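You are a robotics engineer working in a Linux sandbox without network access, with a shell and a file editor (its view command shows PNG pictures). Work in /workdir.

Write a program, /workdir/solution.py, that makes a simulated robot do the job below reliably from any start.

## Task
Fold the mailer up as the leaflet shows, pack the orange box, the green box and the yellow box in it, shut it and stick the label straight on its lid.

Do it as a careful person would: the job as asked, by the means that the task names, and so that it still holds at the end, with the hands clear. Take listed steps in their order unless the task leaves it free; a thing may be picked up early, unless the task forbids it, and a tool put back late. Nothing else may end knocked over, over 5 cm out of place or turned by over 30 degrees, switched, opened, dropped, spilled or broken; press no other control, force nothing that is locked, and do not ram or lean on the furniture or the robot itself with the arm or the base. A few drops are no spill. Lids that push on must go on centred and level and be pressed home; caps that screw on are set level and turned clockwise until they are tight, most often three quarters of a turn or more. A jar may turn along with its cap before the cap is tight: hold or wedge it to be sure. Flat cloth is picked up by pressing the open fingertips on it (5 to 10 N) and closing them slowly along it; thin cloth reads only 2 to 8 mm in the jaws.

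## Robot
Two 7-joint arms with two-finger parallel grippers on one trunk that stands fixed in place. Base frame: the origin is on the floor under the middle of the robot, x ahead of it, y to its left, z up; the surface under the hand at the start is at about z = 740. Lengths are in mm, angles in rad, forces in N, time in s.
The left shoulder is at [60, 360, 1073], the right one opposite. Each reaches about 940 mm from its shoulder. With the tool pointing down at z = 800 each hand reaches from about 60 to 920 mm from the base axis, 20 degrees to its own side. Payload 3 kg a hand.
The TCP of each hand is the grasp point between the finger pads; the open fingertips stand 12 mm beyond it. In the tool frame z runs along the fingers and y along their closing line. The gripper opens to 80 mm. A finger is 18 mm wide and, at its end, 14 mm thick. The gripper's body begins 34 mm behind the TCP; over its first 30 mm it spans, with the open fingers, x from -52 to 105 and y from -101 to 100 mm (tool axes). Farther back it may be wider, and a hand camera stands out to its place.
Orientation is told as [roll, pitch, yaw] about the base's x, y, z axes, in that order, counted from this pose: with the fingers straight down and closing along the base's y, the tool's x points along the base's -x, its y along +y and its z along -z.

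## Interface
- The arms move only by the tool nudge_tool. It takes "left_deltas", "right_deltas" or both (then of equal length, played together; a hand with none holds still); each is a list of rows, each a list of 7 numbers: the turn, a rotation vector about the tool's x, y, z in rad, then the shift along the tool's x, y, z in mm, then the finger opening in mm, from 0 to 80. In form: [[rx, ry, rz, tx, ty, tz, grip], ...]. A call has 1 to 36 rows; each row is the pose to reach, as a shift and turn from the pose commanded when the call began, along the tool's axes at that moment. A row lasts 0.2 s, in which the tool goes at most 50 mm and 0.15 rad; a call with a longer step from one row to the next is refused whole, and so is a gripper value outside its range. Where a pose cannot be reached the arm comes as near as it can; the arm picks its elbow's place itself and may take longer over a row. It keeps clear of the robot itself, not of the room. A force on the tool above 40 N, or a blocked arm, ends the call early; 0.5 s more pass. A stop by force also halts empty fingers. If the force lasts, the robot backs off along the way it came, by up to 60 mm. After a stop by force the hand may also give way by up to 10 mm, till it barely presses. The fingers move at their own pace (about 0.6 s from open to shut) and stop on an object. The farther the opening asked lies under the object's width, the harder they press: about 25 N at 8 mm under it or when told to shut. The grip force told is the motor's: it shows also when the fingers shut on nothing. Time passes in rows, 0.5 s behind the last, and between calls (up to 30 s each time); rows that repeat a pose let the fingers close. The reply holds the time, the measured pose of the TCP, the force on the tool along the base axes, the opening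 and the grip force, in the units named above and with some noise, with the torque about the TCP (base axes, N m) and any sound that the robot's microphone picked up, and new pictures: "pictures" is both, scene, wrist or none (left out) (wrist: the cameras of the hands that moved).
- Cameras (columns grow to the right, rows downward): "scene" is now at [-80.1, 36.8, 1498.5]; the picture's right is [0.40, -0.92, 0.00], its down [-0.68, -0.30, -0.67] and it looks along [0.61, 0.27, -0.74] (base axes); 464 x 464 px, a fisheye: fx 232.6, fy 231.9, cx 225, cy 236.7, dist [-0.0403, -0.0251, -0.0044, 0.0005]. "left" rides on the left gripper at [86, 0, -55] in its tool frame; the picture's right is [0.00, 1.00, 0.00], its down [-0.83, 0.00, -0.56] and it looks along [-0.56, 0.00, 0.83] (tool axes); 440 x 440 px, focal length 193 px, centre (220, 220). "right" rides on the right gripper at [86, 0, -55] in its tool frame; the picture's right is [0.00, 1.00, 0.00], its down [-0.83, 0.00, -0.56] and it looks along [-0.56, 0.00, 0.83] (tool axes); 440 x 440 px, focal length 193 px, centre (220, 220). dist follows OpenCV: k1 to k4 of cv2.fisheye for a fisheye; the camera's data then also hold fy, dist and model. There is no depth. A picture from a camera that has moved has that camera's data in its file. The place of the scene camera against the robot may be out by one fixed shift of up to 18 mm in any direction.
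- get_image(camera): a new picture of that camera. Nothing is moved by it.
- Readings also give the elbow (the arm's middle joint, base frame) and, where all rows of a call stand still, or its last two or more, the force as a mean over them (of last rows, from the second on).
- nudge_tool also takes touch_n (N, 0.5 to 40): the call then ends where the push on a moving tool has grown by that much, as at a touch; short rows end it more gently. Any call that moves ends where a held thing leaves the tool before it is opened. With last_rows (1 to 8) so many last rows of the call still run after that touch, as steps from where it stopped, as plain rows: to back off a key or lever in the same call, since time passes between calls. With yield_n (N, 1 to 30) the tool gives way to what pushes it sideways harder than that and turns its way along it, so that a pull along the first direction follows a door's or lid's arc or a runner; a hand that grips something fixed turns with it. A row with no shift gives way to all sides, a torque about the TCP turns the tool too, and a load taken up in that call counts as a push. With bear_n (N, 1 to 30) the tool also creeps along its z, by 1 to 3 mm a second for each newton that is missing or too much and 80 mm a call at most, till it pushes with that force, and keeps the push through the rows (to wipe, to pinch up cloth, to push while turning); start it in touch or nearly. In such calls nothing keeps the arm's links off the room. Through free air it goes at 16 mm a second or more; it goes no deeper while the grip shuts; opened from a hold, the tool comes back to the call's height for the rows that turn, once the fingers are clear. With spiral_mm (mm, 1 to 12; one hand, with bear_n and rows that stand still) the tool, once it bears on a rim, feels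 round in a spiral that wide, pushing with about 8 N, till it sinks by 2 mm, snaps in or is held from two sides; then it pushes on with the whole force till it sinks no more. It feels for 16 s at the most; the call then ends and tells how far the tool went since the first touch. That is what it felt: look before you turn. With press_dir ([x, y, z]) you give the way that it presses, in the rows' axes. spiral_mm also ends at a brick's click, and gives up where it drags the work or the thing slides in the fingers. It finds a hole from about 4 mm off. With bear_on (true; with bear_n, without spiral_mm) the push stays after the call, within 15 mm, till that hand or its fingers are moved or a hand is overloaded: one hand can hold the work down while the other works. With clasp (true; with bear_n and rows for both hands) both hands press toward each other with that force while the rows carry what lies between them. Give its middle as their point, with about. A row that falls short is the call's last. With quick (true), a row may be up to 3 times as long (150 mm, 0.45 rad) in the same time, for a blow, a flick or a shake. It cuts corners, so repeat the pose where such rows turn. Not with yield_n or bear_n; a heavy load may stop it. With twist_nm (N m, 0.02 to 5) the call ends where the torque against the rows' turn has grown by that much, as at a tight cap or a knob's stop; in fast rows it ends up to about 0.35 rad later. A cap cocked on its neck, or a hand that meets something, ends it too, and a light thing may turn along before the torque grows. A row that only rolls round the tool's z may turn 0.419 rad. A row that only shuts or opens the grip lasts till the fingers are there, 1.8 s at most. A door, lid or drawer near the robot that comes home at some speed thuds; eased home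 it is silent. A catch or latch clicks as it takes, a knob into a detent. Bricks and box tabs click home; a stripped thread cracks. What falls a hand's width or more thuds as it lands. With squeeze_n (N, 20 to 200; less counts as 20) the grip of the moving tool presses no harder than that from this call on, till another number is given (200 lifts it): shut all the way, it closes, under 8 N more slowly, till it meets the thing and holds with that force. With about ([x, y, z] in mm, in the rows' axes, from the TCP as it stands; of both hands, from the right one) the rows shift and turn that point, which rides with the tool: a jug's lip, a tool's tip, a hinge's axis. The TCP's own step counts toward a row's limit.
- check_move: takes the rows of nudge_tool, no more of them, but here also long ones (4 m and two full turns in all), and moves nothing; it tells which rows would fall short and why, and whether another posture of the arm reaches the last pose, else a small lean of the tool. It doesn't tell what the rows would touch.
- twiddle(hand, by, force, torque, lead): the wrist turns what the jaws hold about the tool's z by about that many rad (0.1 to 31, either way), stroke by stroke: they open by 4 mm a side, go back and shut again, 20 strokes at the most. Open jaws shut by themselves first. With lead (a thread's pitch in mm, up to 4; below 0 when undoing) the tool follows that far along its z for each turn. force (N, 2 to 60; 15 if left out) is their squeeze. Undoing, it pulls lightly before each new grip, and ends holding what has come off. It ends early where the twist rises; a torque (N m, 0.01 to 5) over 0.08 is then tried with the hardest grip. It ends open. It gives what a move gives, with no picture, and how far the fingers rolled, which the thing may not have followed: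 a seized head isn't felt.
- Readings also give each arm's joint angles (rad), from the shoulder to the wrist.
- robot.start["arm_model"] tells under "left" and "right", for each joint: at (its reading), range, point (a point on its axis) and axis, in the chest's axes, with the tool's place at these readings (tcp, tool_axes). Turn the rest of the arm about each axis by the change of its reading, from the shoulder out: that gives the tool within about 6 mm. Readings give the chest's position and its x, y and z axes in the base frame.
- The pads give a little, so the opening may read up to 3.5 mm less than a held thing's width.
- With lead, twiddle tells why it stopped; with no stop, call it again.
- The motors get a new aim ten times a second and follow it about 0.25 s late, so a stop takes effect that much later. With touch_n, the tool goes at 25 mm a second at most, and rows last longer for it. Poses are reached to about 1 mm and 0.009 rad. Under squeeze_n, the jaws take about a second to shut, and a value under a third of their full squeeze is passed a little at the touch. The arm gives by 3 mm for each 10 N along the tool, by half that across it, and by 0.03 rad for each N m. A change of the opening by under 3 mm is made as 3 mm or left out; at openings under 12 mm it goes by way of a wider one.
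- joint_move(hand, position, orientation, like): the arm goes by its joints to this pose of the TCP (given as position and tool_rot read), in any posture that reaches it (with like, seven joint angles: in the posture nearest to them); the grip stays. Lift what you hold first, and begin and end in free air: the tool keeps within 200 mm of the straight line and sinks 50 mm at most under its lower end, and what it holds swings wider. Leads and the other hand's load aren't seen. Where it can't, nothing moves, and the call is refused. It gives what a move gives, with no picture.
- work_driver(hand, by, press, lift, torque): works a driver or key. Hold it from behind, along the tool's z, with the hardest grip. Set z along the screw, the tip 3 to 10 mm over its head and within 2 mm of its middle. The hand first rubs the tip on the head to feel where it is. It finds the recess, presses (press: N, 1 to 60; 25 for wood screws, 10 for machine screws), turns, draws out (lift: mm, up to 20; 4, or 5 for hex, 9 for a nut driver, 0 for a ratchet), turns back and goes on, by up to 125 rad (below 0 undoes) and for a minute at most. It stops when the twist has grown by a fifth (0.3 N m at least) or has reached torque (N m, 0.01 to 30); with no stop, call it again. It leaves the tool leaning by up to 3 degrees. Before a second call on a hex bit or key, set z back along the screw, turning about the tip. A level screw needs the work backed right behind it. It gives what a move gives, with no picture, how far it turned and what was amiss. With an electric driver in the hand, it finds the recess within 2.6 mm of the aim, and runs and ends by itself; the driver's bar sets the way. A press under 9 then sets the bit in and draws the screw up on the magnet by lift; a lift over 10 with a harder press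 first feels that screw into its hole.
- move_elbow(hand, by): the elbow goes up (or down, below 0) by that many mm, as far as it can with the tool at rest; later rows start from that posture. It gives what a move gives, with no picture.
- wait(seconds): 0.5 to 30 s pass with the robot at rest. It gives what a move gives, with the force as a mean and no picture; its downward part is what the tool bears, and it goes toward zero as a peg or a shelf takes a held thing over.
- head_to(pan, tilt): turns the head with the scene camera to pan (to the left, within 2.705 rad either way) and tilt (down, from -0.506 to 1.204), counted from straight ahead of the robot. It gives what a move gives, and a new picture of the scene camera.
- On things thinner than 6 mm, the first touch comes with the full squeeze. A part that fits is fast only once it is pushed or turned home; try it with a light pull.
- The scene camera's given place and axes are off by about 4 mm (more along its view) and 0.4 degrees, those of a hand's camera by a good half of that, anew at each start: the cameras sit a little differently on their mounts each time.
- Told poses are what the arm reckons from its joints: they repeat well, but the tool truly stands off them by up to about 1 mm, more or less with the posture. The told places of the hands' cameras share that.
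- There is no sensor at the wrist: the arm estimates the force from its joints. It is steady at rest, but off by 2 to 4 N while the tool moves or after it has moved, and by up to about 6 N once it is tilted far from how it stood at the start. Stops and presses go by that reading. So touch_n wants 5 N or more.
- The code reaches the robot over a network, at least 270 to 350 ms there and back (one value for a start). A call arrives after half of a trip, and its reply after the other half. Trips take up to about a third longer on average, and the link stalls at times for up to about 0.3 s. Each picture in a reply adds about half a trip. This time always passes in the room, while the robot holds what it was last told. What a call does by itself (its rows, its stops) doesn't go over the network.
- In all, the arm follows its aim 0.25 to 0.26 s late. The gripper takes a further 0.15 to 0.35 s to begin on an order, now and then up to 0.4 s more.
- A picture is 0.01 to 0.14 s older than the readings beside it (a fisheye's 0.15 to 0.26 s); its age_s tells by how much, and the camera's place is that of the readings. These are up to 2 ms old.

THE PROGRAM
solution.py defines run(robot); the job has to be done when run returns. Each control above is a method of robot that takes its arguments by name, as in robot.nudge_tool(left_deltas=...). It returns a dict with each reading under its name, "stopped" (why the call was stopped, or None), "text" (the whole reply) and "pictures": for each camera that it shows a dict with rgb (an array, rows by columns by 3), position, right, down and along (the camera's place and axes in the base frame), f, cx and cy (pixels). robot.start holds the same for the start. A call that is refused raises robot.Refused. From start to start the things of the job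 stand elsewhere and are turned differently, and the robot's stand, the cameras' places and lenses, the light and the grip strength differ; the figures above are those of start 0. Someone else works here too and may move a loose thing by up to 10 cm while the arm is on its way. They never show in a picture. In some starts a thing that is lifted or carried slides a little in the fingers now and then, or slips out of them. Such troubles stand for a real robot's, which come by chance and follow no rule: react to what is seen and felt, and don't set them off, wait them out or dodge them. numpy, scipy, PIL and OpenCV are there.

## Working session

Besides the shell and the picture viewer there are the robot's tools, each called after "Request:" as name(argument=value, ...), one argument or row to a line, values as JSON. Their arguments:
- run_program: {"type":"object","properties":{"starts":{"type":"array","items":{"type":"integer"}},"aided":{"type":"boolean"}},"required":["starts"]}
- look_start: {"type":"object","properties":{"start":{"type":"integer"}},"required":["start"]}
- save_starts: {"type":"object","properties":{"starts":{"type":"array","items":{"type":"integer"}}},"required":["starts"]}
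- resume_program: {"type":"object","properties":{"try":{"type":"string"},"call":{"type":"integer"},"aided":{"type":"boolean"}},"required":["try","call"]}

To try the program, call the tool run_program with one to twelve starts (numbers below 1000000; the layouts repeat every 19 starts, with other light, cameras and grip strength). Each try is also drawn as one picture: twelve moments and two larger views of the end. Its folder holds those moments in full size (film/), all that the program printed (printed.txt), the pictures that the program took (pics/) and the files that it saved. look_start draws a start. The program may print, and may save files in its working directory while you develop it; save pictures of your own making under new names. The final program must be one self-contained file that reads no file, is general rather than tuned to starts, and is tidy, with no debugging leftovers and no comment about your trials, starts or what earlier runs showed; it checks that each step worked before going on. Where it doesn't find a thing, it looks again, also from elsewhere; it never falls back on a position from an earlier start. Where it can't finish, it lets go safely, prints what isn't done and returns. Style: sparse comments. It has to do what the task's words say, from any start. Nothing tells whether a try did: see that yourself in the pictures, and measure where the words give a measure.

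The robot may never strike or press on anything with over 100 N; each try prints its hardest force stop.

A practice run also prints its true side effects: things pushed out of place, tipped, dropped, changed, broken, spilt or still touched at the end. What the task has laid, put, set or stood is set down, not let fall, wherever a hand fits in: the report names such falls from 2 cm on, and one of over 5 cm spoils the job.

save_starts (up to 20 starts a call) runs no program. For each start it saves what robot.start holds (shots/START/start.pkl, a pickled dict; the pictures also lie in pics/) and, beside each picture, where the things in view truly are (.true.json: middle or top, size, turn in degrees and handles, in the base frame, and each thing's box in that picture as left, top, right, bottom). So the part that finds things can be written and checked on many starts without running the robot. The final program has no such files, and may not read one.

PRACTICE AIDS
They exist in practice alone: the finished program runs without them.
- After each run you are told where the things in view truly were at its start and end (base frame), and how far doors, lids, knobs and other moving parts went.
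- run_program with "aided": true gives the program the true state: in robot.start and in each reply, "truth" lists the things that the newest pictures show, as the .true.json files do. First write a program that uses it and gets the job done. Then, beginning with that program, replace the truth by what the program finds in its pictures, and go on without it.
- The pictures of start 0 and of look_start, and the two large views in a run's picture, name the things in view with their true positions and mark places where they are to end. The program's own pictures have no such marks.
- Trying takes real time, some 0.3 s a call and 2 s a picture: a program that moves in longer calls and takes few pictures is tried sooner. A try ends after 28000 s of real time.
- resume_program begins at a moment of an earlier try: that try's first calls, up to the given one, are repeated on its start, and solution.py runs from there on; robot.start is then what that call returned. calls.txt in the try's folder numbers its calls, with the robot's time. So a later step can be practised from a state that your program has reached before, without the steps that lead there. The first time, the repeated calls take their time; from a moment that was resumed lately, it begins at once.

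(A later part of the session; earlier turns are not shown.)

```bash
cd /workdir && cat lib0.py && cat exp.py && cat mk.sh lv.sh last.sh
```

```text
import numpy as np, cv2, pickle
from scipy.spatial.transform import Rotation as Rot
np.set_printoptions(precision=1, suppress=True, linewidth=200)
R0 = np.diag([-1.0, 1.0, -1.0])
def rot(axis, deg):
    a = {'x': [1, 0, 0], 'y': [0, 1, 0], 'z': [0, 0, 1]}[axis] if isinstance(axis, str) else axis
    a = np.array(a, float)
    return Rot.from_rotvec(a / np.linalg.norm(a) * np.radians(deg)).as_matrix()
def L(*a):
    with open('log.txt', 'a') as f: print(*a, file=f)
def split(R):
    z = R[:, 2]; a = np.cross([0, 0, -1.], z); s = np.linalg.norm(a)
    lean = a * np.arctan2(s, -z[2]) / max(s, 1e-12)
    T = Rot.from_rotvec(-lean).as_matrix() @ R @ R0.T
    return np.r_[lean[:2], np.arctan2(T[1, 0], T[0, 0])]
def join(v): return Rot.from_rotvec([v[0], v[1], 0]).as_matrix() @ Rot.from_rotvec([0, 0, v[2]]).as_matrix() @ R0
class Bot:
    def __init__(s, robot):
        s.mock = getattr(robot, 'is_mock', False) is True; s.r = robot; s.last = robot.start; s.cmd = {}; s.grip = {}
        for h in ('left', 'right'):
            s.cmd[h] = s.pose(h); s.grip[h] = min(80.0, s.last[h + '_width'])
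    def pose(s, h):
        return np.array(s.last[h + '_position'], float), Rot.from_euler('xyz', s.last[h + '_tool_rot']).as_matrix() @ R0
    def show(s, hs=('left', 'right')):
        f = lambda v: ','.join(f'{x:.0f}' for x in v); g = lambda v: ','.join(f'{x:.1f}' for x in v)
        L(f"t={s.last['clock']:.0f}", *[f"{h[0]}({f(s.loc(s.pose(h)[0]))}) e({g(s.M.T @ (s.pose(h)[0] - s.cmd[h][0]))}) F({f(s.M.T @ np.array(s.last[h + '_ft_force']))}) w{s.last[h + '_width']:.0f}" for h in hs], (s.last['stopped'] or '')[:70], [l[:200] for l in s.last['text'].split('\n') if not l.startswith(('clock','left_','right_','chest','head','left joints','right joints','stopped','truth'))] or '')
    def expect(s, snap=None, **ang):
        if getattr(s.r, 'is_mock', False) is True:
            s.r.O, s.r.M = s.O, s.M; s.r.ang.update(ang)
            if snap: s.r.snap(snap)
    M = np.eye(3); O = np.zeros(3); dense = None
    def loc(s, p): return s.M.T @ (np.array(p) - s.O)
    def W(s, x, y, z): return s.O + s.M @ np.array([x, y, z], float)
    def go(s, step=40, turn=0.13, log=True, **kw):
        paths = {h: kw.pop(h) for h in ('left', 'right') if h in kw}
        n = len(next(iter(paths.values())))
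        rows = {h: [] for h in paths}
        cur = {h: (*s.cmd[h], s.grip[h]) for h in paths}
        for i in range(n):
            tgt = {}
            k = 1
            for h in paths:
                w = paths[h][i]
                p = cur[h][0] if w[0] is None else np.array(w[0], float)
                R = cur[h][1] if w[1] is None else w[1]
                g = cur[h][2] if len(w) < 3 or w[2] is None else w[2]
                rv = split(R) - split(cur[h][1])
                k = max(k, int(np.ceil(np.linalg.norm(p - cur[h][0]) / step)), int(np.ceil(np.linalg.norm(rv) * 1.1 / turn)))
                tgt[h] = (p, R, g, rv)
            for h in paths:
                p, R, g, rv = tgt[h]
                for j in range(1, k + 1):
                    rows[h].append((cur[h][0] + (p - cur[h][0]) * j / k, join(split(cur[h][1]) + rv * j / k), g))
                cur[h] = (p, R, g)
        N = len(next(iter(rows.values())))
        pics = kw.pop('pictures', s.dense)
        for a in range(0, N, 36):
            args = dict(kw)
            for h in paths:
                p0, Rc = s.cmd[h]
                args[h + '_deltas'] = [[*map(float, Rot.from_matrix(Rc.T @ R).as_rotvec()), *map(float, Rc.T @ (p - p0)), float(g)] for p, R, g in rows[h][a:a + 36]]
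            if pics and a + 36 >= N: args['pictures'] = pics
            s.last = s.r.nudge_tool(**args)
            for h in paths:
                p, R, g = rows[h][a:a + 36][-1]
                s.cmd[h] = (p, R); s.grip[h] = g
                if s.last['stopped'] or 'out of reach' in s.last['text'] or 'bear_n' in kw or 'yield_n' in kw or np.linalg.norm(s.pose(h)[0] - p) > 16:
                    s.cmd[h] = s.pose(h)
            if log: s.show()
            if 'pictures' in args and not s.mock: angles(s.last)
            if s.last['stopped'] and 'passed its limit' in s.last['stopped']: raise RuntimeError(s.last['stopped'])
            if s.last['stopped']: break
        return s.last
Ct = np.array([[0,1,0],[-0.8277,0,-0.5612],[-0.5612,0,0.8277]]).T
def campose(c, look, right=None):
    look = np.array(look, float); look /= np.linalg.norm(look)
    if right is None:
        right = np.cross([0,0,1], look)
    right = np.array(right, float); right -= look*(right@look); right /= np.linalg.norm(right)
    down = np.cross(look, right)
    R = np.array([right, down, look]).T @ Ct.T
    return np.array(c) - R @ np.array([86,0,-55.]), R
SHORT = {'front wall': 'F', 'back wall': 'B', 'lid': 'lid', 'tuck flap': 'tuck', **{f'{a} {k}': a[0] + v for a in ('left', 'right') for k, v in {'front ear': 'FE', 'back ear': 'BE', 'outer wall': 'O', 'wall top': 'T', 'inner wall': 'I', 'lid wing': 'W'}.items()}}
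def angles(r, tag=''):
    out = {}
    for t in r.get('truth') or []:
        if 'now' in t: out[SHORT.get(t['name'][7:], t['name'])] = t['now']
        elif t['name'] == 'mailer': out['M'] = (t['centre'], t['yaw'], t['tilt'])
    L('   ', tag, *[f'{k}={v}' for k, v in sorted(out.items()) if k == 'M' or abs(v) > 1.4])
    return out
def truth_frame(b):
    T = {t['name'][7:]: t for t in b.r.start['truth']}
    ref = {'left inner wall': (0, 214.2), 'right inner wall': (0, -214.2), 'left back ear': (96.5, 122.9), 'right back ear': (96.5, -122.9), 'left front ear': (-96.5, 122.9), 'right front ear': (-96.5, -122.9),
           'left outer wall': (0, 135), 'right outer wall': (0, -135), 'left wall top': (0, 174.9), 'right wall top': (0, -174.9), 'lid': (194.4, 0), 'back wall': (98, 0), 'front wall': (-98, 0), '': (0, 0), 'left lid wing': (194.5, 114.6), 'right lid wing': (194.5, -114.6)}
    names = [t['name'] for t in b.r.start['truth']]
    K = [k for k in ref if ('mailer ' + k).strip() in names]
    A = np.array([complex(*ref[k]) for k in K]); B = np.array([complex(*[t for t in b.r.start['truth'] if t['name'] == ('mailer ' + k).strip()][0]['centre'][:2]) for k in K])
    z = np.sum((B - B.mean()) * np.conj(A - A.mean())); z /= abs(z); o = B.mean() - z * A.mean()
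    b.M = rot('z', np.degrees(np.angle(z))); b.O = np.array([o.real, o.imag, 740.])
    return b.M

def hand(cam=180, lean=0, tilt=0):
    a = np.radians(lean)
    return rot([-np.sin(a), np.cos(a), 0], tilt) @ rot('z', cam - 180) @ R0
def corners(R, g=0):
    return np.array([[sx * 9, sy * (g / 2 + t), 12] for sx in (-1, 1) for sy in (-1, 1) for t in (0, 14)]) @ R.T
def S(d): return np.sin(np.radians(d))
def C(d): return np.cos(np.radians(d))
def P(b, p, R, g=None): return (b.W(*p), b.M @ R, g)
def low(R, g, x, y, z):
    c = corners(R, g); k = c[:, 2] < c[:, 2].min() + 0.5
    return np.array([x, y, z]) - c[k].mean(0)
def peek(b, tag='', cam='scene'):
    r = b.r.get_image(camera=cam); return angles(r, tag)
def retruth(b):
    r = b.r.get_image(camera='scene')
    if getattr(b.r, 'is_mock', False) is True: return
    T = {t['name']: t for t in r['truth']}
    if 'mailer' not in T: L('no mailer in truth', list(T)); return
    m = T['mailer']; yaw = (m['yaw'] + 180) % 180 - 90
    K = {'mailer left outer wall': (0, 98.5), 'mailer right outer wall': (0, -98.5), 'mailer back wall': (61.5, 0), 'mailer front wall': (-61.5, 0)}
    A = [0j] + [complex(*v) for k, v in K.items() if k in T]; B = [complex(*m['centre'][:2])] + [complex(*T[k]['pivot'][:2]) for k in K if k in T]
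    A, B = np.array(A), np.array(B)
    z = np.sum((B - B.mean()) * np.conj(A - A.mean())) + 1e4 * np.exp(1j * np.radians(yaw)); z /= abs(z); o = B.mean() - z * A.mean()
    b.M = rot('z', np.degrees(np.angle(z))); b.O = np.array([o.real, o.imag, 740.])
    L('frame', b.O, round(np.degrees(np.angle(z)), 1)); angles(r)
def touch(R, g, pt, n, soft=1.0):
    n = np.array(n, float); c = corners(R, g); d = -c @ n; w = np.exp((d - d.max()) / soft); m = w @ c / w.sum()
    return np.array(pt, float) - m + n * (d.max() + m @ n)
HN = {1: 'left', -1: 'right'}
def press(b, h, x, y, R, g=80, depth=10):
    b.go(**{h: [P(b, low(R, g, x, y, 7), R, g)]})
    b.go(**{h: [P(b, low(R, g, x, y, 3 - depth), R, g)]}, step=1.6)
def cage(b, x, y):
    s = 1 if np.arctan2(b.M[1, 0], b.M[0, 0]) > 0 else -1
    def at(gap, z): return {HN[k]: P(b, (k * s * (77 + gap), k * (160 + gap), z + 12), hand(-90 * k), 0) for k in (1, -1)}
    def go(*poses, **kw): b.go(**{h: [p[h] for p in poses] for h in HN.values()}, **kw)
    go(at(8, 120), at(8, 8)); go(at(8, 0.5), at(0.3, 0.5), step=2.5); b.expect('cage')
    O0, a0 = b.O.copy(), np.degrees(np.arctan2(b.M[1, 0], b.M[0, 0])); O1 = np.array([x, y, 740.])
    n = int(max(np.linalg.norm(O1 - O0) / 8, abs(a0) / 2)) + 1; path = []
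    for t in np.arange(1, n + 1) / n:
        b.O, b.M = O0 + t * (O1 - O0), rot('z', a0 * (1 - t)); path.append(at(0.3, 0.5))
    b.expect(); go(*path, at(0.3, 0.5), at(0.3, 0.5), at(3, 0.5), at(5, 10), at(5, 100))
def front(b):
    H, U = 'right', 'left'
    RH = hand(180, 0, 40); Y = 60; YH = -45; XH = 33; R = hand(180, 180, 20)
    def at(x, z): return P(b, np.array([x, Y, z]) - R @ [-9, 0, 12], R, 0)
    b.go(**{H: [P(b, low(RH, 80, XH, YH, 80), RH, 80)], U: [at(-150, 100)]})
    b.go(**{H: [P(b, low(RH, 80, XH, YH, 7), RH, 80)], U: [at(-145, -13)]})
    b.go(**{H: [P(b, low(RH, 80, XH, YH, -4), RH, 80), P(b, low(RH, 80, XH - 3, YH, -8), RH, 80)], U: [at(-131, -13)] * 2}, step=1.6)
    def tip(th):
        r = np.interp(th, [0, 25, 50, 70, 90], [70.5, 70.5, 71, 71, 60])
        e = np.array([-61.5 - r * C(th) - 1.5 * S(th), Y, 1.5 + r * S(th) - 1.5 * C(th)]) + R[:, 2] * np.interp(th, [0, 70, 90], [13, 13, 0])
        return at(e[0], e[2])
    b.expect(F=150)
    b.go(**{U: [tip(t) for t in [*range(0, 140, 5), *range(140, 157, 2)]]}); b.expect('F'); peek(b, 'F', U)
    b.r.wait(seconds=8)
    b.go(**{U: [tip(t) for t in range(150, 69, -10)] + [at(-105, 80), at(-105, 150)]})
    b.expect(F=86); peek(b, 'rel', U)
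    b.go(**{H: [P(b, low(RH, 80, XH, YH, 100), RH, 80)]})
def edge(b, k, x, y0, ln, th, d, dz=0, cam=-1):
    R = hand(90 * k * cam, 90 * k, np.interp(th, [8, 50], [0, 20]))
    return P(b, np.array([x, k * (y0 + (ln - d) * C(th) + 1.5 * S(th)), 1.5 + (ln - d) * S(th) - 1.5 * C(th) + dz]) - R @ [-9 * cam, 0, 12], R, 0)
def wing(b, bite=4.0):
    def at(k, th, d, dz=0): return edge(b, k, 205, 87.5, 62.5, th, d, dz)
    def both(*poses, **kw): b.go(**{HN[k]: [at(k, *p) for p in poses] for k in (1, -1)}, **kw)
    both((0, -8, 130), (0, -8, 8)); both((0, -8, 0), (0, bite, 0), (0, bite, 0), step=2.5); b.expect('clasp')
    b.go(right=[at(-1, t, np.interp(t, [30, 70], [bite, 2])) for t in range(3, 61, 3)]); peek(b, 'clasp', 'right')
    b.go(right=[at(-1, t, -4, -3) for t in range(54, 15, -8)] + [at(-1, 20, -15, 0), at(-1, 20, -15, 100)], left=[at(1, 0, 2, 0), at(1, 0, 0, 0)] + [at(1, 0, -2, 0)] * 3 + [at(1, 0, -10, 2), at(1, 0, -10, 130)]); b.expect(rW=27)
def behind(b, th, az, tilt, y, rad, dz=0):
    R = hand(az + 180, az, tilt); n = np.array([S(th), 0, -C(th)])
    p = touch(R, 0, np.array([61.5 + rad * C(th), y, 1.5 + rad * S(th)]) + 1.5 * n, n, 3)
    p[2] = max(p[2], 0.8 - corners(R)[:, 2].min()) + dz
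    return P(b, p, R, 0)
def back(b):
    R = hand(90, -90, 50)
    def at(th, y=-103, dz=0): return P(b, np.array([75.5 + 121 * C(th) - 12 * S(th), y, 2.3 + 121 * S(th) + 12 * C(th) + dz]) - R @ [9, 0, 12], R, 0)
    RH = hand(); XH = -28; YH = 20
    b.go(left=[P(b, (XH, YH, 160), RH, 80)], right=[at(0, -165, 80)])
    b.go(left=[P(b, (XH, YH, 19), RH, 80)], right=[at(0, -152, 2)])
    b.go(left=[P(b, (XH, YH, 6), RH, 80)], right=[at(0, -134)], step=1.8)
    b.go(right=[at(0, -130, 10), at(0, -120, 30), at(4)], step=5, pictures='wrist'); b.expect('hook', rW=45)
    b.go(right=[at(t) for t in range(8, 113, 4)]); b.expect('B95', B=100, lid=0); peek(b, 'B100', 'right')
    b.go(right=[at(t) for t in range(104, 23, -8)] + [at(24, -190)]); b.expect(B=31, rW=34)
def back2(b):
    K = np.array([[18, -80, 60, -76, 118], [30, -78, 65, -76, 108], [45, -75, 70, -76, 100], [60, -72, 72, -76, 95], [105, -70, 72, -76, 95], [125, -62, 62, -76, 88], [150, -58, 55, -76, 85]])
    def at(th, dy=0):
        az, tilt, y, rad = [np.interp(th, K[:, 0], c) for c in K.T[1:]]
        return behind(b, th, az, tilt, y + dy, rad)
    RH = hand(90, 90, 20); XH = -28; YH = 20
    b.go(left=[P(b, (XH, YH, 30), hand(), 80), P(b, (XH, YH, 130), hand(), 80), P(b, (XH, 195, 150), hand(), 80), P(b, (0, 195, 150), RH, 80)])
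    press(b, 'left', 0, 190, RH)
    b.go(right=[at(18, -110), at(18)]); b.expect('in')
    b.go(right=[at(t) for t in [*range(20, 125, 4), *range(127, 149, 3)]]); b.expect('B148', B=145)
    b.r.wait(seconds=8); peek(b, 'B', 'right')
    b.go(right=[at(t) for t in range(140, 55, -8)] + [at(56, -140)]); b.expect(B=82, rW=32, lBE=-7, rBE=-7)
    R = hand(90, -90, 70)
    def tip(x, y, z): return P(b, np.array([x, y, z]) - R @ [0, 0, 12], R, 0)
    b.go(right=[tip(100, -220, 140), tip(0, -200, 140), tip(0, -118, 140), tip(78, -118, 135)], step=20); peek(b, 'back', 'left')
    b.go(right=[tip(30, -125, 135), tip(0, -220, 140)]); b.expect(B=72); peek(b, 'parked', 'left')
def hold(b, k):
    RH = hand(90 * k, 90 * k, 20)
    b.go(**{HN[k]: [P(b, (0, 250 * k, 150), RH, 80)]}); press(b, HN[k], 0, 190 * k, RH)
def unhold(b, k):
    RH = hand(90 * k, 90 * k, 20)
    b.go(**{HN[k]: [P(b, (0, 200 * k, 60), RH, 80), P(b, (0, 270 * k, 150), RH, 80)]})
def ears(b, k):
    h = HN[k]; n = h[0]
    def at(x, y, z, g, tilt=50):
        R = hand(-90 * k, 90 * k, tilt)
        return P(b, np.array([x, k * y, z]) - R @ [9, 0, 12], R, g)
    go = lambda *p, **kw: b.go(**{h: list(p)}, **kw)
    b.dense = 'wrist'
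    go(at(20, 220, 90, 80), at(48, 175, 20, 80), at(48, 134, 20, 80), step=20); b.expect('e0')
    go(at(20, 134, 20, 80), step=8); go(at(0, 132, 20, 80), step=8); b.expect('e1', **{n + 'BE': 35})
    go(at(0, 118, 20, 56), step=8); go(at(0, 95, 20, 44), step=8); b.expect('e2', **{n + 'BE': 90})
    go(at(0, 175, 20, 44), at(-105, 175, 20, 0), at(-105, 132, 20, 0), step=20); b.expect('e3', **{n + 'BE': 48})
    go(at(-70, 136, 20, 0), at(-50, 130, 20, 0), at(-36, 116, 20, 0), at(-32, 99, 20, 0), step=8); b.expect('e4', **{n + 'FE': 85})
    go(at(-32, 160, 20, 0), at(2, 160, 20, 48), at(2, 150, 20, 48), step=20); b.expect(**{n + 'FE': 45})
    go(at(2, 120, 20, 48), at(2, 95, 20, 40), step=8); b.expect('e5', **{n + 'FE': 90, n + 'BE': 90})
    go(at(2, 76, 20, 40), at(2, 76, 20, 76), at(2, 76, 20, 76), step=5); b.expect('e6', **{n + 'FE': 148, n + 'BE': 148})
    b.r.wait(seconds=3)
    go(at(7, 76, 20, 76), step=2)
    b.r.wait(seconds=3)
    go(at(0, 130, 30, 50), at(0, 200, 80, 50), step=15); b.expect(**{n + 'FE': 82, n + 'BE': 82})
    b.dense = None
def upright(b):
    R = hand(-90, 90, 60)
    def tip(x, y, z): return P(b, np.array([x, y, z]) - R @ [0, 0, 12], R, 0)
    b.go(left=[tip(-110, 170, 70), tip(-110, 80, 55), tip(-78, 80, 55), tip(-75, 80, 55), tip(-95, 80, 55), tip(-95, 200, 90)], step=15); b.expect(F=87)
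    b.go(left=[tip(150, 200, 135), tip(150, 135, 135), tip(100, 135, 135), tip(66, 135, 135), tip(120, 135, 135), tip(120, 230, 135)], step=15); b.expect(B=85); peek(b, 'up', 'scene')
def roll(b, k, X):
    h = HN[k]; n = h[0]
    go = lambda *p, **kw: b.go(**{h: list(p)}, **kw)
    def at(th, d, dz=0): return edge(b, k, 0, 176, 72, th, d, dz, cam=1)
    go(at(0, -8, 130), at(0, -8, 8)); go(at(0, -8, 0), at(0, 7, 0), at(0, 7, 0), step=2.5); b.expect('bite')
    b.dense = 'wrist'
    go(*[at(t, np.interp(t, [20, 60], [7, 3])) for t in range(3, 61, 3)]); b.expect('60', **{n + 'T': 30, n + 'I': 30})
    def tip(y, z, tilt, g, cam, x):
        R = hand(180 - k * (180 - cam), 90 * k, tilt); c = corners(R, g); w = np.exp(-k * c[:, 1] / 1.5)
        return P(b, np.array([x, k * y, z]) - w @ c / w.sum() * [0, 1, 1], R, g)
    def at(O, chi, rho, tilt, g, cam=180, x=X):
        D = O + chi
        return tip(98.5 + 73 * C(O) + 6.8 * C(O + chi / 2) + rho * C(D) + 1.5 * S(D), 1.5 + 73 * S(O) + 6.8 * S(O + chi / 2) + rho * S(D) - 1.5 * C(D), tilt, g, cam, x)
    def ex(O, chi): b.expect(f'{O},{chi}', **{n + 'O': O, n + 'T': chi / 2, n + 'I': chi / 2, n + 'FE': 90, n + 'BE': 90})
    go(at(3, 80, 50, 20, 0, 90, 0), at(12, 82, 45, 20, 0, 100, X / 3), at(22, 82, 45, 22, 0, 140, X * 2 / 3), at(32, 82, 45, 28, 0), step=6); ex(32, 82)
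    go(at(40, 82, 45, 35, 70), at(50, 82, 45, 42, 70), at(60, 84, 45, 44, 70), step=6); ex(60, 84)
    go(at(72, 86, 45, 38, 70), at(72, 86, 45, 38, 42), at(80, 88, 45, 30, 42), at(88, 90, 45, 22, 42), step=6); ex(88, 90)
    def straddle(z, tilt, g, gap=1):
        R = hand(180, 90 * k, tilt)
        return P(b, np.array([X, k * (100 + gap), z]) - R @ [0, k * g / 2, 12], R, g)
    go(straddle(50, 10, 42), straddle(35, 0, 42), step=4); ex(90, 135)
    go(*[straddle(35, 0, g) for g in (36, 30, 24)], step=3); ex(90, 160)
    b.dense = None
def latch(b, k, X):
    h = HN[k]; n = h[0]
    go = lambda *p, **kw: b.go(**{h: list(p)}, pictures='wrist', **kw)
    def at(z, g, tilt=0, dy=0):
        R = hand(180, -90 * k, tilt)
        return P(b, np.array([X, k * (95 + dy), z]) + R @ [0, 0, 34], R, g)
    go(*[at(82, 0)] * 4, step=2); b.expect(**{n + 'T': 88, n + 'I': 92})
    go(*[at(82, 14)] * 3, step=2)
    go(at(76, 14), at(76, 14, 11), step=1.5, turn=0.03)
    go(at(67, 14, 11), step=1); b.expect('latch')
    go(at(78, 14, 6), at(82, 14, 0), step=2)
    return at
def walls(b):
    roll(b, 1, -5); unhold(b, -1)
    def push(th, dy=0): return behind(b, th, -72, 72, -76 + dy, 95)
    b.go(right=[P(b, (120, -290, 160), hand(108, -72, 60)), push(66, -140), push(66)])
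    b.go(right=[push(t) for t in range(68, 93, 2)], pictures='wrist'); b.expect('push', B=90)
    at = latch(b, 1, -5)
    b.go(right=[push(66), push(66, -140), P(b, (100, -320, 170), hand(108, -72, 40))])
    b.go(left=[at(82, 0)] * 4, pictures='wrist'); b.go(left=[at(82, 40)] * 3 + [at(160, 40)], step=20)
def walls2(b):
    R = hand(180, 90, 40)
    b.go(left=[P(b, low(R, 0, -10, 95, 130), R, 0)], right=[P(b, (0, -300, 170), hand(-90), 0)]); retruth(b)
    b.go(left=[P(b, low(R, 0, -10, 95, 81), R, 0)]); b.go(left=[P(b, low(R, 0, -10, 95, 66), R, 0)], step=1.6)
    roll(b, -1, -26)
    b.go(left=[P(b, low(R, 0, -10, 95, 90), R, 0), P(b, (-10, 260, 220), R, 0)])
    at = latch(b, -1, -26)
    b.go(right=[at(82, 0)] * 4); b.go(right=[at(82, 40)] * 3 + [at(200, 40)], step=20)
def park(b):
    b.go(left=[P(b, (0, 300, 260), hand())], right=[P(b, (0, -300, 260), hand())]); retruth(b)
def setup(b, O, yaw, ang, loaded=(), **poses):
    b.O = np.array([*O, 740.]); b.M = rot('z', yaw)
    if b.mock:
        b.expect(**ang); b.r.check = False; b.go(**{h: [P(b, *p)] for h, p in poses.items()}); b.r.check = True
    for h in loaded: b.cmd[h] = P(b, *poses[h])[:2]
    for h, p in poses.items(): b.grip[h] = p[2]
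def run(robot):
    b = Bot(robot); RH = hand(90, 90, 20)
    setup(b, (501.5, 66.3), 0, dict(F=84, lFE=-26, rFE=-26, B=72, rW=32, lBE=-7, rBE=-7), ['left'], left=(low(RH, 80, 0, 190, -7), RH, 80), right=((0, -231, 145), hand(90, -90, 70), 0))
    ears(b, -1); unhold(b, 1)
    b.go(right=[P(b, (0, -270, 160), hand(90, -90, 30))], left=[P(b, (0, 290, 170), hand(-90, 90, 30))]); retruth(b)
    hold(b, -1); ears(b, 1); upright(b); retruth(b)#; walls(b); walls2(b)
    #park(b)
#!/bin/bash
cd /workdir; cat lib0.py exp.py > solution.py
for s in "$@"; do echo start $s; python3 mock.py $s 2>&1 | tail -40; done
#!/bin/bash
d=${1:-$(./last.sh)}
cut -c1-220 $d/log.txt | awk '/^t=/{p=$0;next}{if(p)print p;p="";print}END{if(p)print p}'
#!/bin/bash
ls -d /workdir/runs/* | sort -V | tail -${1:-1} | head -1
```

```bash
cd /workdir && cat mock.py && cat kin.py
```

```text
"""dry run of a program against the offline model"""
import sys, importlib.util
from kin import *
from PIL import Image
class Mock:
    class Refused(Exception): pass
    is_mock=True
    def __init__(s,start=0,every=2):
        s.start=pickle.load(open(f'/workdir/shots/{start}/start.pkl','rb')); s.q={};s.P={};s.w={}
        for h in ARM:
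            s.q[h]=np.array(s.start[h+'_joint angles']); s.w[h]=80
            s.P[h]=(np.array(s.start[h+'_position']),Rot.from_euler('xyz',s.start[h+'_tool_rot']).as_matrix()@R0)
        import json
        s.start['truth']=list({t['name']:t for c in ('scene','left','right') for t in json.load(open(f'/workdir/shots/{start}/pics/000_{c}.true.json'))['things']}.values())
        s.n=0; s.t=0; s.ang={}; s.O=None; s.M=np.eye(3); s.frames=[]; s.every=every; s.tag=''; s.extra=[]; s.check=True
    def reply(s):
        r={'stopped':None,'text':'','clock':s.t,'pictures':{},'truth':[]}
        for h in ARM:
            r[h+'_position']=list(s.P[h][0]); r[h+'_tool_rot']=list(Rot.from_matrix(s.P[h][1]@R0.T).as_euler('xyz')); r[h+'_width']=s.w[h]; r[h+'_ft_force']=[0,0,0]; r[h+'_joint angles']=list(s.q[h]); r[h+'_grip_force']=0
        return r
    def parts(s):
        A={h:arm_parts(h,*s.P[h],s.w[h],s.q[h]) for h in ARM}
        return A,(mailer_parts(s.ang,s.O,s.M) if s.O is not None else [])+s.extra
    def nudge_tool(s,left_deltas=None,right_deltas=None,**kw):
        D={h:d for h,d in (('left',left_deltas),('right',right_deltas)) if d is not None}; base=dict(s.P); s.n+=1
        N=len(next(iter(D.values()))); worst={}; ik={h:(0,9,0) for h in D}
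        for i in range(N):
            moved=False
            for h,d in D.items():
                p,R=base[h]; new=(p+R@np.array(d[i][3:6]),R@Rot.from_rotvec(d[i][:3]).as_matrix())
                moved|=np.abs(new[0]-s.P[h][0]).max()>0.01 or np.abs(new[1]-s.P[h][1]).max()>1e-4 or s.w[h]!=d[i][6]
                s.P[h]=new; s.w[h]=d[i][6]
                s.q[h],e,m=ARM[h].ik(*new,s.q[h],it=16); ik[h]=(max(ik[h][0],e),min(ik[h][1],m.min()),m.argmin()+1 if m.min()<ik[h][1] else ik[h][2])
            s.t+=0.2
            if not s.check or not moved or (i%s.every and i<N-1): continue
            A,Mp=s.parts(); F=[]
            for h in D:
                F+=[(d,h[0]+a,b) for d,a,b in near(A[h],Mp,6) if not a.startswith('fing') or d<-4]
                F+=[(round(c.V[:,2].min()-740,1),h[0]+c.name,'table') for c in A[h] if c.V[:,2].min()<748 and not c.name.startswith('fing')]
            F+=[(d,'l'+a,'r'+b) for d,a,b in near(A['left'],A['right'],25)]
            for d,a,b in F: worst[a,b]=min(worst.get((a,b),99),float(d))
        msg=[f'{a}/{b}:{d}' for (a,b),d in sorted(worst.items(),key=lambda t:t[1])][:7]+[f'IK {h} err{e:.0f} margin{m:.2f} j{j}' for h,(e,m,j) in ik.items() if e>1 or m<0.15]
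        if msg: print(s.n,s.tag,*msg)
        return s.reply()
    def snap(s,text=''):
        A,Mp=s.parts(); s.frames.append((A['left']+A['right']+Mp,f'{s.n} {text or s.tag}',s.O))
    def film(s,f='v/a.png',views=((200,25),),scale=0.9,size=(450,400),cols=4):
        ims=[render(P,O+[0,0,130],az,el,scale,size,t) for P,t,O in s.frames for az,el in views]
        if not ims: return
        while len(ims)%cols: ims.append(ims[0]*0+255)
        Image.fromarray(np.vstack([np.hstack(ims[i:i+cols]) for i in range(0,len(ims),cols)])).save(f)
    def wait(s,**k): return s.reply()
    get_image=head_to=wait
if __name__=='__main__':
    sp=importlib.util.spec_from_file_location('sol','solution.py'); m=importlib.util.module_from_spec(sp); sp.loader.exec_module(m)
    m.L=lambda *a:None
    r=Mock(int(sys.argv[1]) if len(sys.argv)>1 else 0); m.run(r); r.film('v/film.png')
"""offline model: arms, hands, mailer"""
import numpy as np, pickle, cv2
from scipy.spatial.transform import Rotation as Rot
from scipy.spatial import ConvexHull
from lib0 import rot, R0
np.set_printoptions(precision=2, suppress=True, linewidth=200)
AM = pickle.load(open('/workdir/shots/0/start.pkl','rb'))['arm_model']
CH = np.array([0,0,1073.])
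def rv(a,t):
    K=np.array([[0,-a[2],a[1]],[a[2],0,-a[0]],[-a[1],a[0],0]]); return np.eye(3)+np.sin(t)*K+(1-np.cos(t))*K@K
class Arm:
    def __init__(s,h):
        m=AM[h]; s.h=h; s.at=np.array(m['at']); s.rng=np.array(m['range']); s.pt=np.array(m['point'])+CH
        s.ax=np.array(m['axis']); s.ax/=np.linalg.norm(s.ax,axis=1)[:,None]; s.tcp=np.array(m['tcp'])+CH; s.R=np.array(m['tool_axes']).T
    def fk(s,q):
        R=np.eye(3); t=np.zeros(3); P=[];A=[]
        for i in range(7):
            P.append(R@s.pt[i]+t); A.append(R@s.ax[i])
            Q=rv(s.ax[i],q[i]-s.at[i]); t=t+R@(s.pt[i]-Q@s.pt[i]); R=R@Q
        return R@s.tcp+t,R@s.R,np.array(P),np.array(A)
    def ik(s,p,R,q=None,it=60):
        q=(s.at if q is None else q).copy(); mid=s.rng.mean(1); half=(s.rng[:,1]-s.rng[:,0])/2
        for k in range(it):
            p1,R1,P,A=s.fk(q)
            e=np.r_[(p-p1)/300,Rot.from_matrix(R@R1.T).as_rotvec()]
            J=np.vstack([np.cross(A,p1-P).T/300,A.T])
            u=(q-mid)/half; g=-u**7*0.3-0.01*u
            if k>it-12: g*=0
            Jp=J.T@np.linalg.inv(J@J.T+1e-4*np.eye(6))
            dq=Jp@e+(np.eye(7)-Jp@J)@g
            dq*=min(1,0.3/(np.abs(dq).max()+1e-9))
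            q=np.clip(q+dq,s.rng[:,0],s.rng[:,1])
        p1,R1,P,A=s.fk(q)
        err=np.linalg.norm(p-p1)+300*np.linalg.norm(Rot.from_matrix(R@R1.T).as_rotvec())
        return q,err,np.minimum(q-s.rng[:,0],s.rng[:,1]-q)
    def follow(s,p,R,q=None,n=8):
        q=s.at if q is None else q
        p0,Ra,_,_=s.fk(q); r=Rot.from_matrix(Ra.T@R).as_rotvec()
        n=max(1,int(max(np.linalg.norm(r)/0.3,np.linalg.norm(p-p0)/100)))
        for k in range(1,n+1): q,err,mg=s.ik(p0+(p-p0)*k/n,Ra@Rot.from_rotvec(r*k/n).as_matrix(),q,it=60 if k==n else 20)
        return q,err,mg
ARM={h:Arm(h) for h in ('left','right')}
class Cvx:
    def __init__(s,name,V,col=(200,200,200)):
        s.name=name; s.V=np.array(V,float); s.col=col; s._h=None
    def moved(s,p,R):
        c=Cvx(s.name,s.V@R.T+p,s.col); c._h=s.faces(); return c
    def faces(s):
        if s._h is None: s._h=ConvexHull(s.V).simplices
        return s._h
def gjk(A,B):
    """signed-ish distance between convex point sets (negative: rough depth)"""
    v=A.mean(0)-B.mean(0); S=[]
    for _ in range(40):
        w=A[np.argmin(A@v)]-B[np.argmax(B@v)]
        if S and v@v-v@w<1e-4*np.linalg.norm(v)+1e-9: return np.linalg.norm(v)
        S.append(w); v,S=closest(S)
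        if v@v<1e-8: break
    else: return np.linalg.norm(v)
    D=(A[:,None]-B[None]).reshape(-1,3)
    return ConvexHull(D).equations[:,3].max()
def closest(S):
    import itertools
    best=None; n=len(S)
    for k in range(n):
        for c in itertools.combinations(range(n-1),k):
            T=np.array([S[i] for i in c]+[S[-1]])
            if k==0: v=T[0]
            else:
                E=T[:-1]-T[-1]; G=E@E.T
                if abs(np.linalg.det(G))<1e-9: continue
                l=np.linalg.solve(G,-E@T[-1])
                if l.min()<0 or l.sum()>1: continue
                v=T[-1]+l@E
            if best is None or v@v<best[0]@best[0]-1e-12: best=(v,list(T))
    return best
def box(x,y,z): return [[a,b,c] for a in x for b in y for c in z]
def cyl(a,b,r,n=10):
    a=np.array(a,float);b=np.array(b,float); d=(b-a)/np.linalg.norm(b-a); u=np.cross(d,[0.3,0.5,0.81]); u/=np.linalg.norm(u); v=np.cross(d,u)
    return [c+r*(np.cos(t)*u+np.sin(t)*v) for c in (a,b) for t in np.arange(n)*2*np.pi/n]
def hand_parts(h,w):
    m=1 if h=='right' else -1; P=[]
    for s in (1,-1):
        P.append(Cvx('fing'+'+-'[s<0],box((-9,9),(s*w/2,s*(w/2+14)),(12,))+box((-10.5,10.5),(s*w/2,s*(w/2+26)),(-26,-36)),(60,60,60)))
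    P.append(Cvx('body',box((-19,19),(-96,96),(-34,))+box((-22,22),(-102,102),(-45,))+box((-27,27),(-102,102),(-100,))+box((-32,32),(-45,45),(-90,-105))))
    P.append(Cvx('block',box((-53,-25),(-17,17),(-44,-82)),(30,30,30)))
    P.append(Cvx('cam',np.array(box((-13,13),(-13,13),(-13,13)))@rot('y',-34).T+[91,0,-63],(30,30,30)))
    P.append(Cvx('stalk',cyl((30,0,-92),(91,0,-63),5,6),(30,30,30)))
    P.append(Cvx('l7',cyl((0,0,-100),(0,0,-155),46)))
    P.append(Cvx('grip7',box((-30,30),(-92,92),(-108,-145))))
    P.append(Cvx('l6',cyl((0,0,-155),(0,0,-290),50)))
    return P
def arm_parts(h,p,R,w,q=None):
    P=[c.moved(p,R) for c in hand_parts(h,w)]
    if q is not None:
        _,_,J,A=ARM[h].fk(q); sg=1 if h=='right' else -1
        P.append(Cvx('wrist',cyl(J[5]-50*A[5],J[5]+50*A[5],52)+cyl(p-207*R[:,2]-45*A[5],p-207*R[:,2]+45*A[5],45)))
        fa=A[4]*sg; e=J[5]-384*fa
        P.append(Cvx('fore',cyl(e,J[5]-230*fa,62)))
        P.append(Cvx('fore2',cyl(J[5]-230*fa,J[5]-229*fa,60)+cyl(J[5]+sg*50*A[5],J[5]+sg*130*A[5],48)))
        P.append(Cvx('elbow',cyl(J[3]-100*A[3],J[3]+100*A[3],62)))
        P.append(Cvx('upper',cyl(J[1],J[2],65)))
    for c in P:
        if c.col==(200,200,200): c.col=(230,190,170) if h=='left' else (170,200,235)
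    return P
def sym(P): return P+[(x,-y) for x,y in P[::-1]]
def mir(P): return [(x,-y) for x,y in P]
def mx(P): return [(-x,y) for x,y in P]
EAR=[(63.5,95),(132,95),(130,126),(117,151),(66,151),(63.5,148)]
WING=[(138,87.5),(143,105),(155,123),(170,137),(187,150),(224,150),(246,87.5)]
PAN={'base':(None,None,None,sym([(-61.5,98.5),(61.5,98.5)])),
 'F':('base',(-61.5,0),(0,1),sym([(-134.5,95),(-61.5,95)])),
 'B':('base',(61.5,0),(0,-1),sym([(61.5,95),(134.5,95)])),
 'lid':('B',(134.5,0),(0,-1),sym([(134.5,87.5),(254,87.5)])),
 'tuck':('lid',(254,0),(0,-1),sym([(254,81.5),(302,81.5),(315,76),(320,64)]))}
for n,s in (('l',1),('r',-1)):
    f=(lambda P:P) if s>0 else mir
    PAN[n+'FE']=('F',(0,95*s),(s,0),f(mx(EAR))); PAN[n+'BE']=('B',(0,95*s),(s,0),f(EAR))
    PAN[n+'O']=('base',(0,98.5*s),(s,0),f([(-62.3,98.5),(62.3,98.5),(62.3,171.4),(-62.3,171.4)]))
    PAN[n+'T']=(n+'O',(0,171.4*s),(s,0),f([(-58.5,171.4),(58.5,171.4),(58.5,178.2),(-58.5,178.2)]))
    PAN[n+'I']=(n+'T',(0,178.2*s),(s,0),f([(-58.3,178.2),(58.3,178.2),(55,248),(-55,248)]))
    PAN[n+'W']=('lid',(0,87.5*s),(s,0),f(WING))
def frames(ang):
    T={}
    for n,(par,pv,ax,poly) in PAN.items():
        if par is None: T[n]=(np.zeros(3),np.eye(3)); continue
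        t,R=T[par]; Q=rot([*ax,0],ang.get(n,0)); c=np.array([*pv,1.5])
        T[n]=(t+R@(c-Q@c),R@Q)
    return T
def mailer_parts(ang,O=np.zeros(3),M=np.eye(3)):
    T=frames(ang)
    return [Cvx(n,[[x,y,z] for x,y in PAN[n][3] for z in (0,3)],(170,130,80)).moved(O+M@T[n][0],M@T[n][1]) for n in PAN]
def near(A,B,lim=10,skip=()):
    out=[]
    for a in A:
        la,ha=a.V.min(0),a.V.max(0)
        for b in B:
            if (a.name,b.name) in skip: continue
            if np.linalg.norm(np.maximum(0,np.maximum(la-b.V.max(0),b.V.min(0)-ha)))>lim: continue
            d=gjk(a.V,b.V)
            if d<lim: out.append((round(d,1),a.name,b.name))
    return sorted(out)
def render(parts,centre,az,el,scale=1.0,size=(500,500),text=''):
    d=-np.array([np.cos(np.radians(el))*np.cos(np.radians(az)),np.cos(np.radians(el))*np.sin(np.radians(az)),np.sin(np.radians(el))])
    r=np.array([-np.sin(np.radians(az)),np.cos(np.radians(az)),0]); dn=np.cross(d,r)
    W,H=size; im=np.full((H,W,3),255,np.uint8); Z=np.full((H,W),1e9); I=np.full((H,W),-1)
    for k,c in enumerate(parts):
        U=(c.V-centre)@np.array([r,dn,d]).T*scale+[W/2,H/2,0]
        for f in c.faces():
            T=U[f]; n=np.cross(T[1]-T[0],T[2]-T[0])
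            if abs(n[2])<1e-6: continue
            x0,y0=np.maximum(np.floor(T[:,:2].min(0)),0).astype(int); x1,y1=np.minimum(np.ceil(T[:,:2].max(0))+1,[W,H]).astype(int)
            if x1<=x0 or y1<=y0: continue
            m=np.zeros((y1-y0,x1-x0),np.uint8); cv2.fillConvexPoly(m,np.round((T[:,:2]-[x0,y0])*16).astype(np.int32),1,shift=4)
            yy,xx=np.nonzero(m); yy+=y0; xx+=x0
            z=np.clip(T[0,2]-(n[0]*(xx-T[0,0])+n[1]*(yy-T[0,1]))/n[2],T[:,2].min(),T[:,2].max()); ok=z<Z[yy,xx]; yy,xx=yy[ok],xx[ok]
            n/=np.linalg.norm(n); n*=-np.sign(n[2]); Z[yy,xx]=z[ok]; I[yy,xx]=k; im[yy,xx]=np.array(c.col)*(0.7+0.3*n@[-0.4,-0.6,-0.7])
    im[1:][I[1:]!=I[:-1]]=0; im[:,1:][I[:,1:]!=I[:,:-1]]=0
    cv2.putText(im,text,(4,14),0,0.5,(200,0,0),1)
    return im
```

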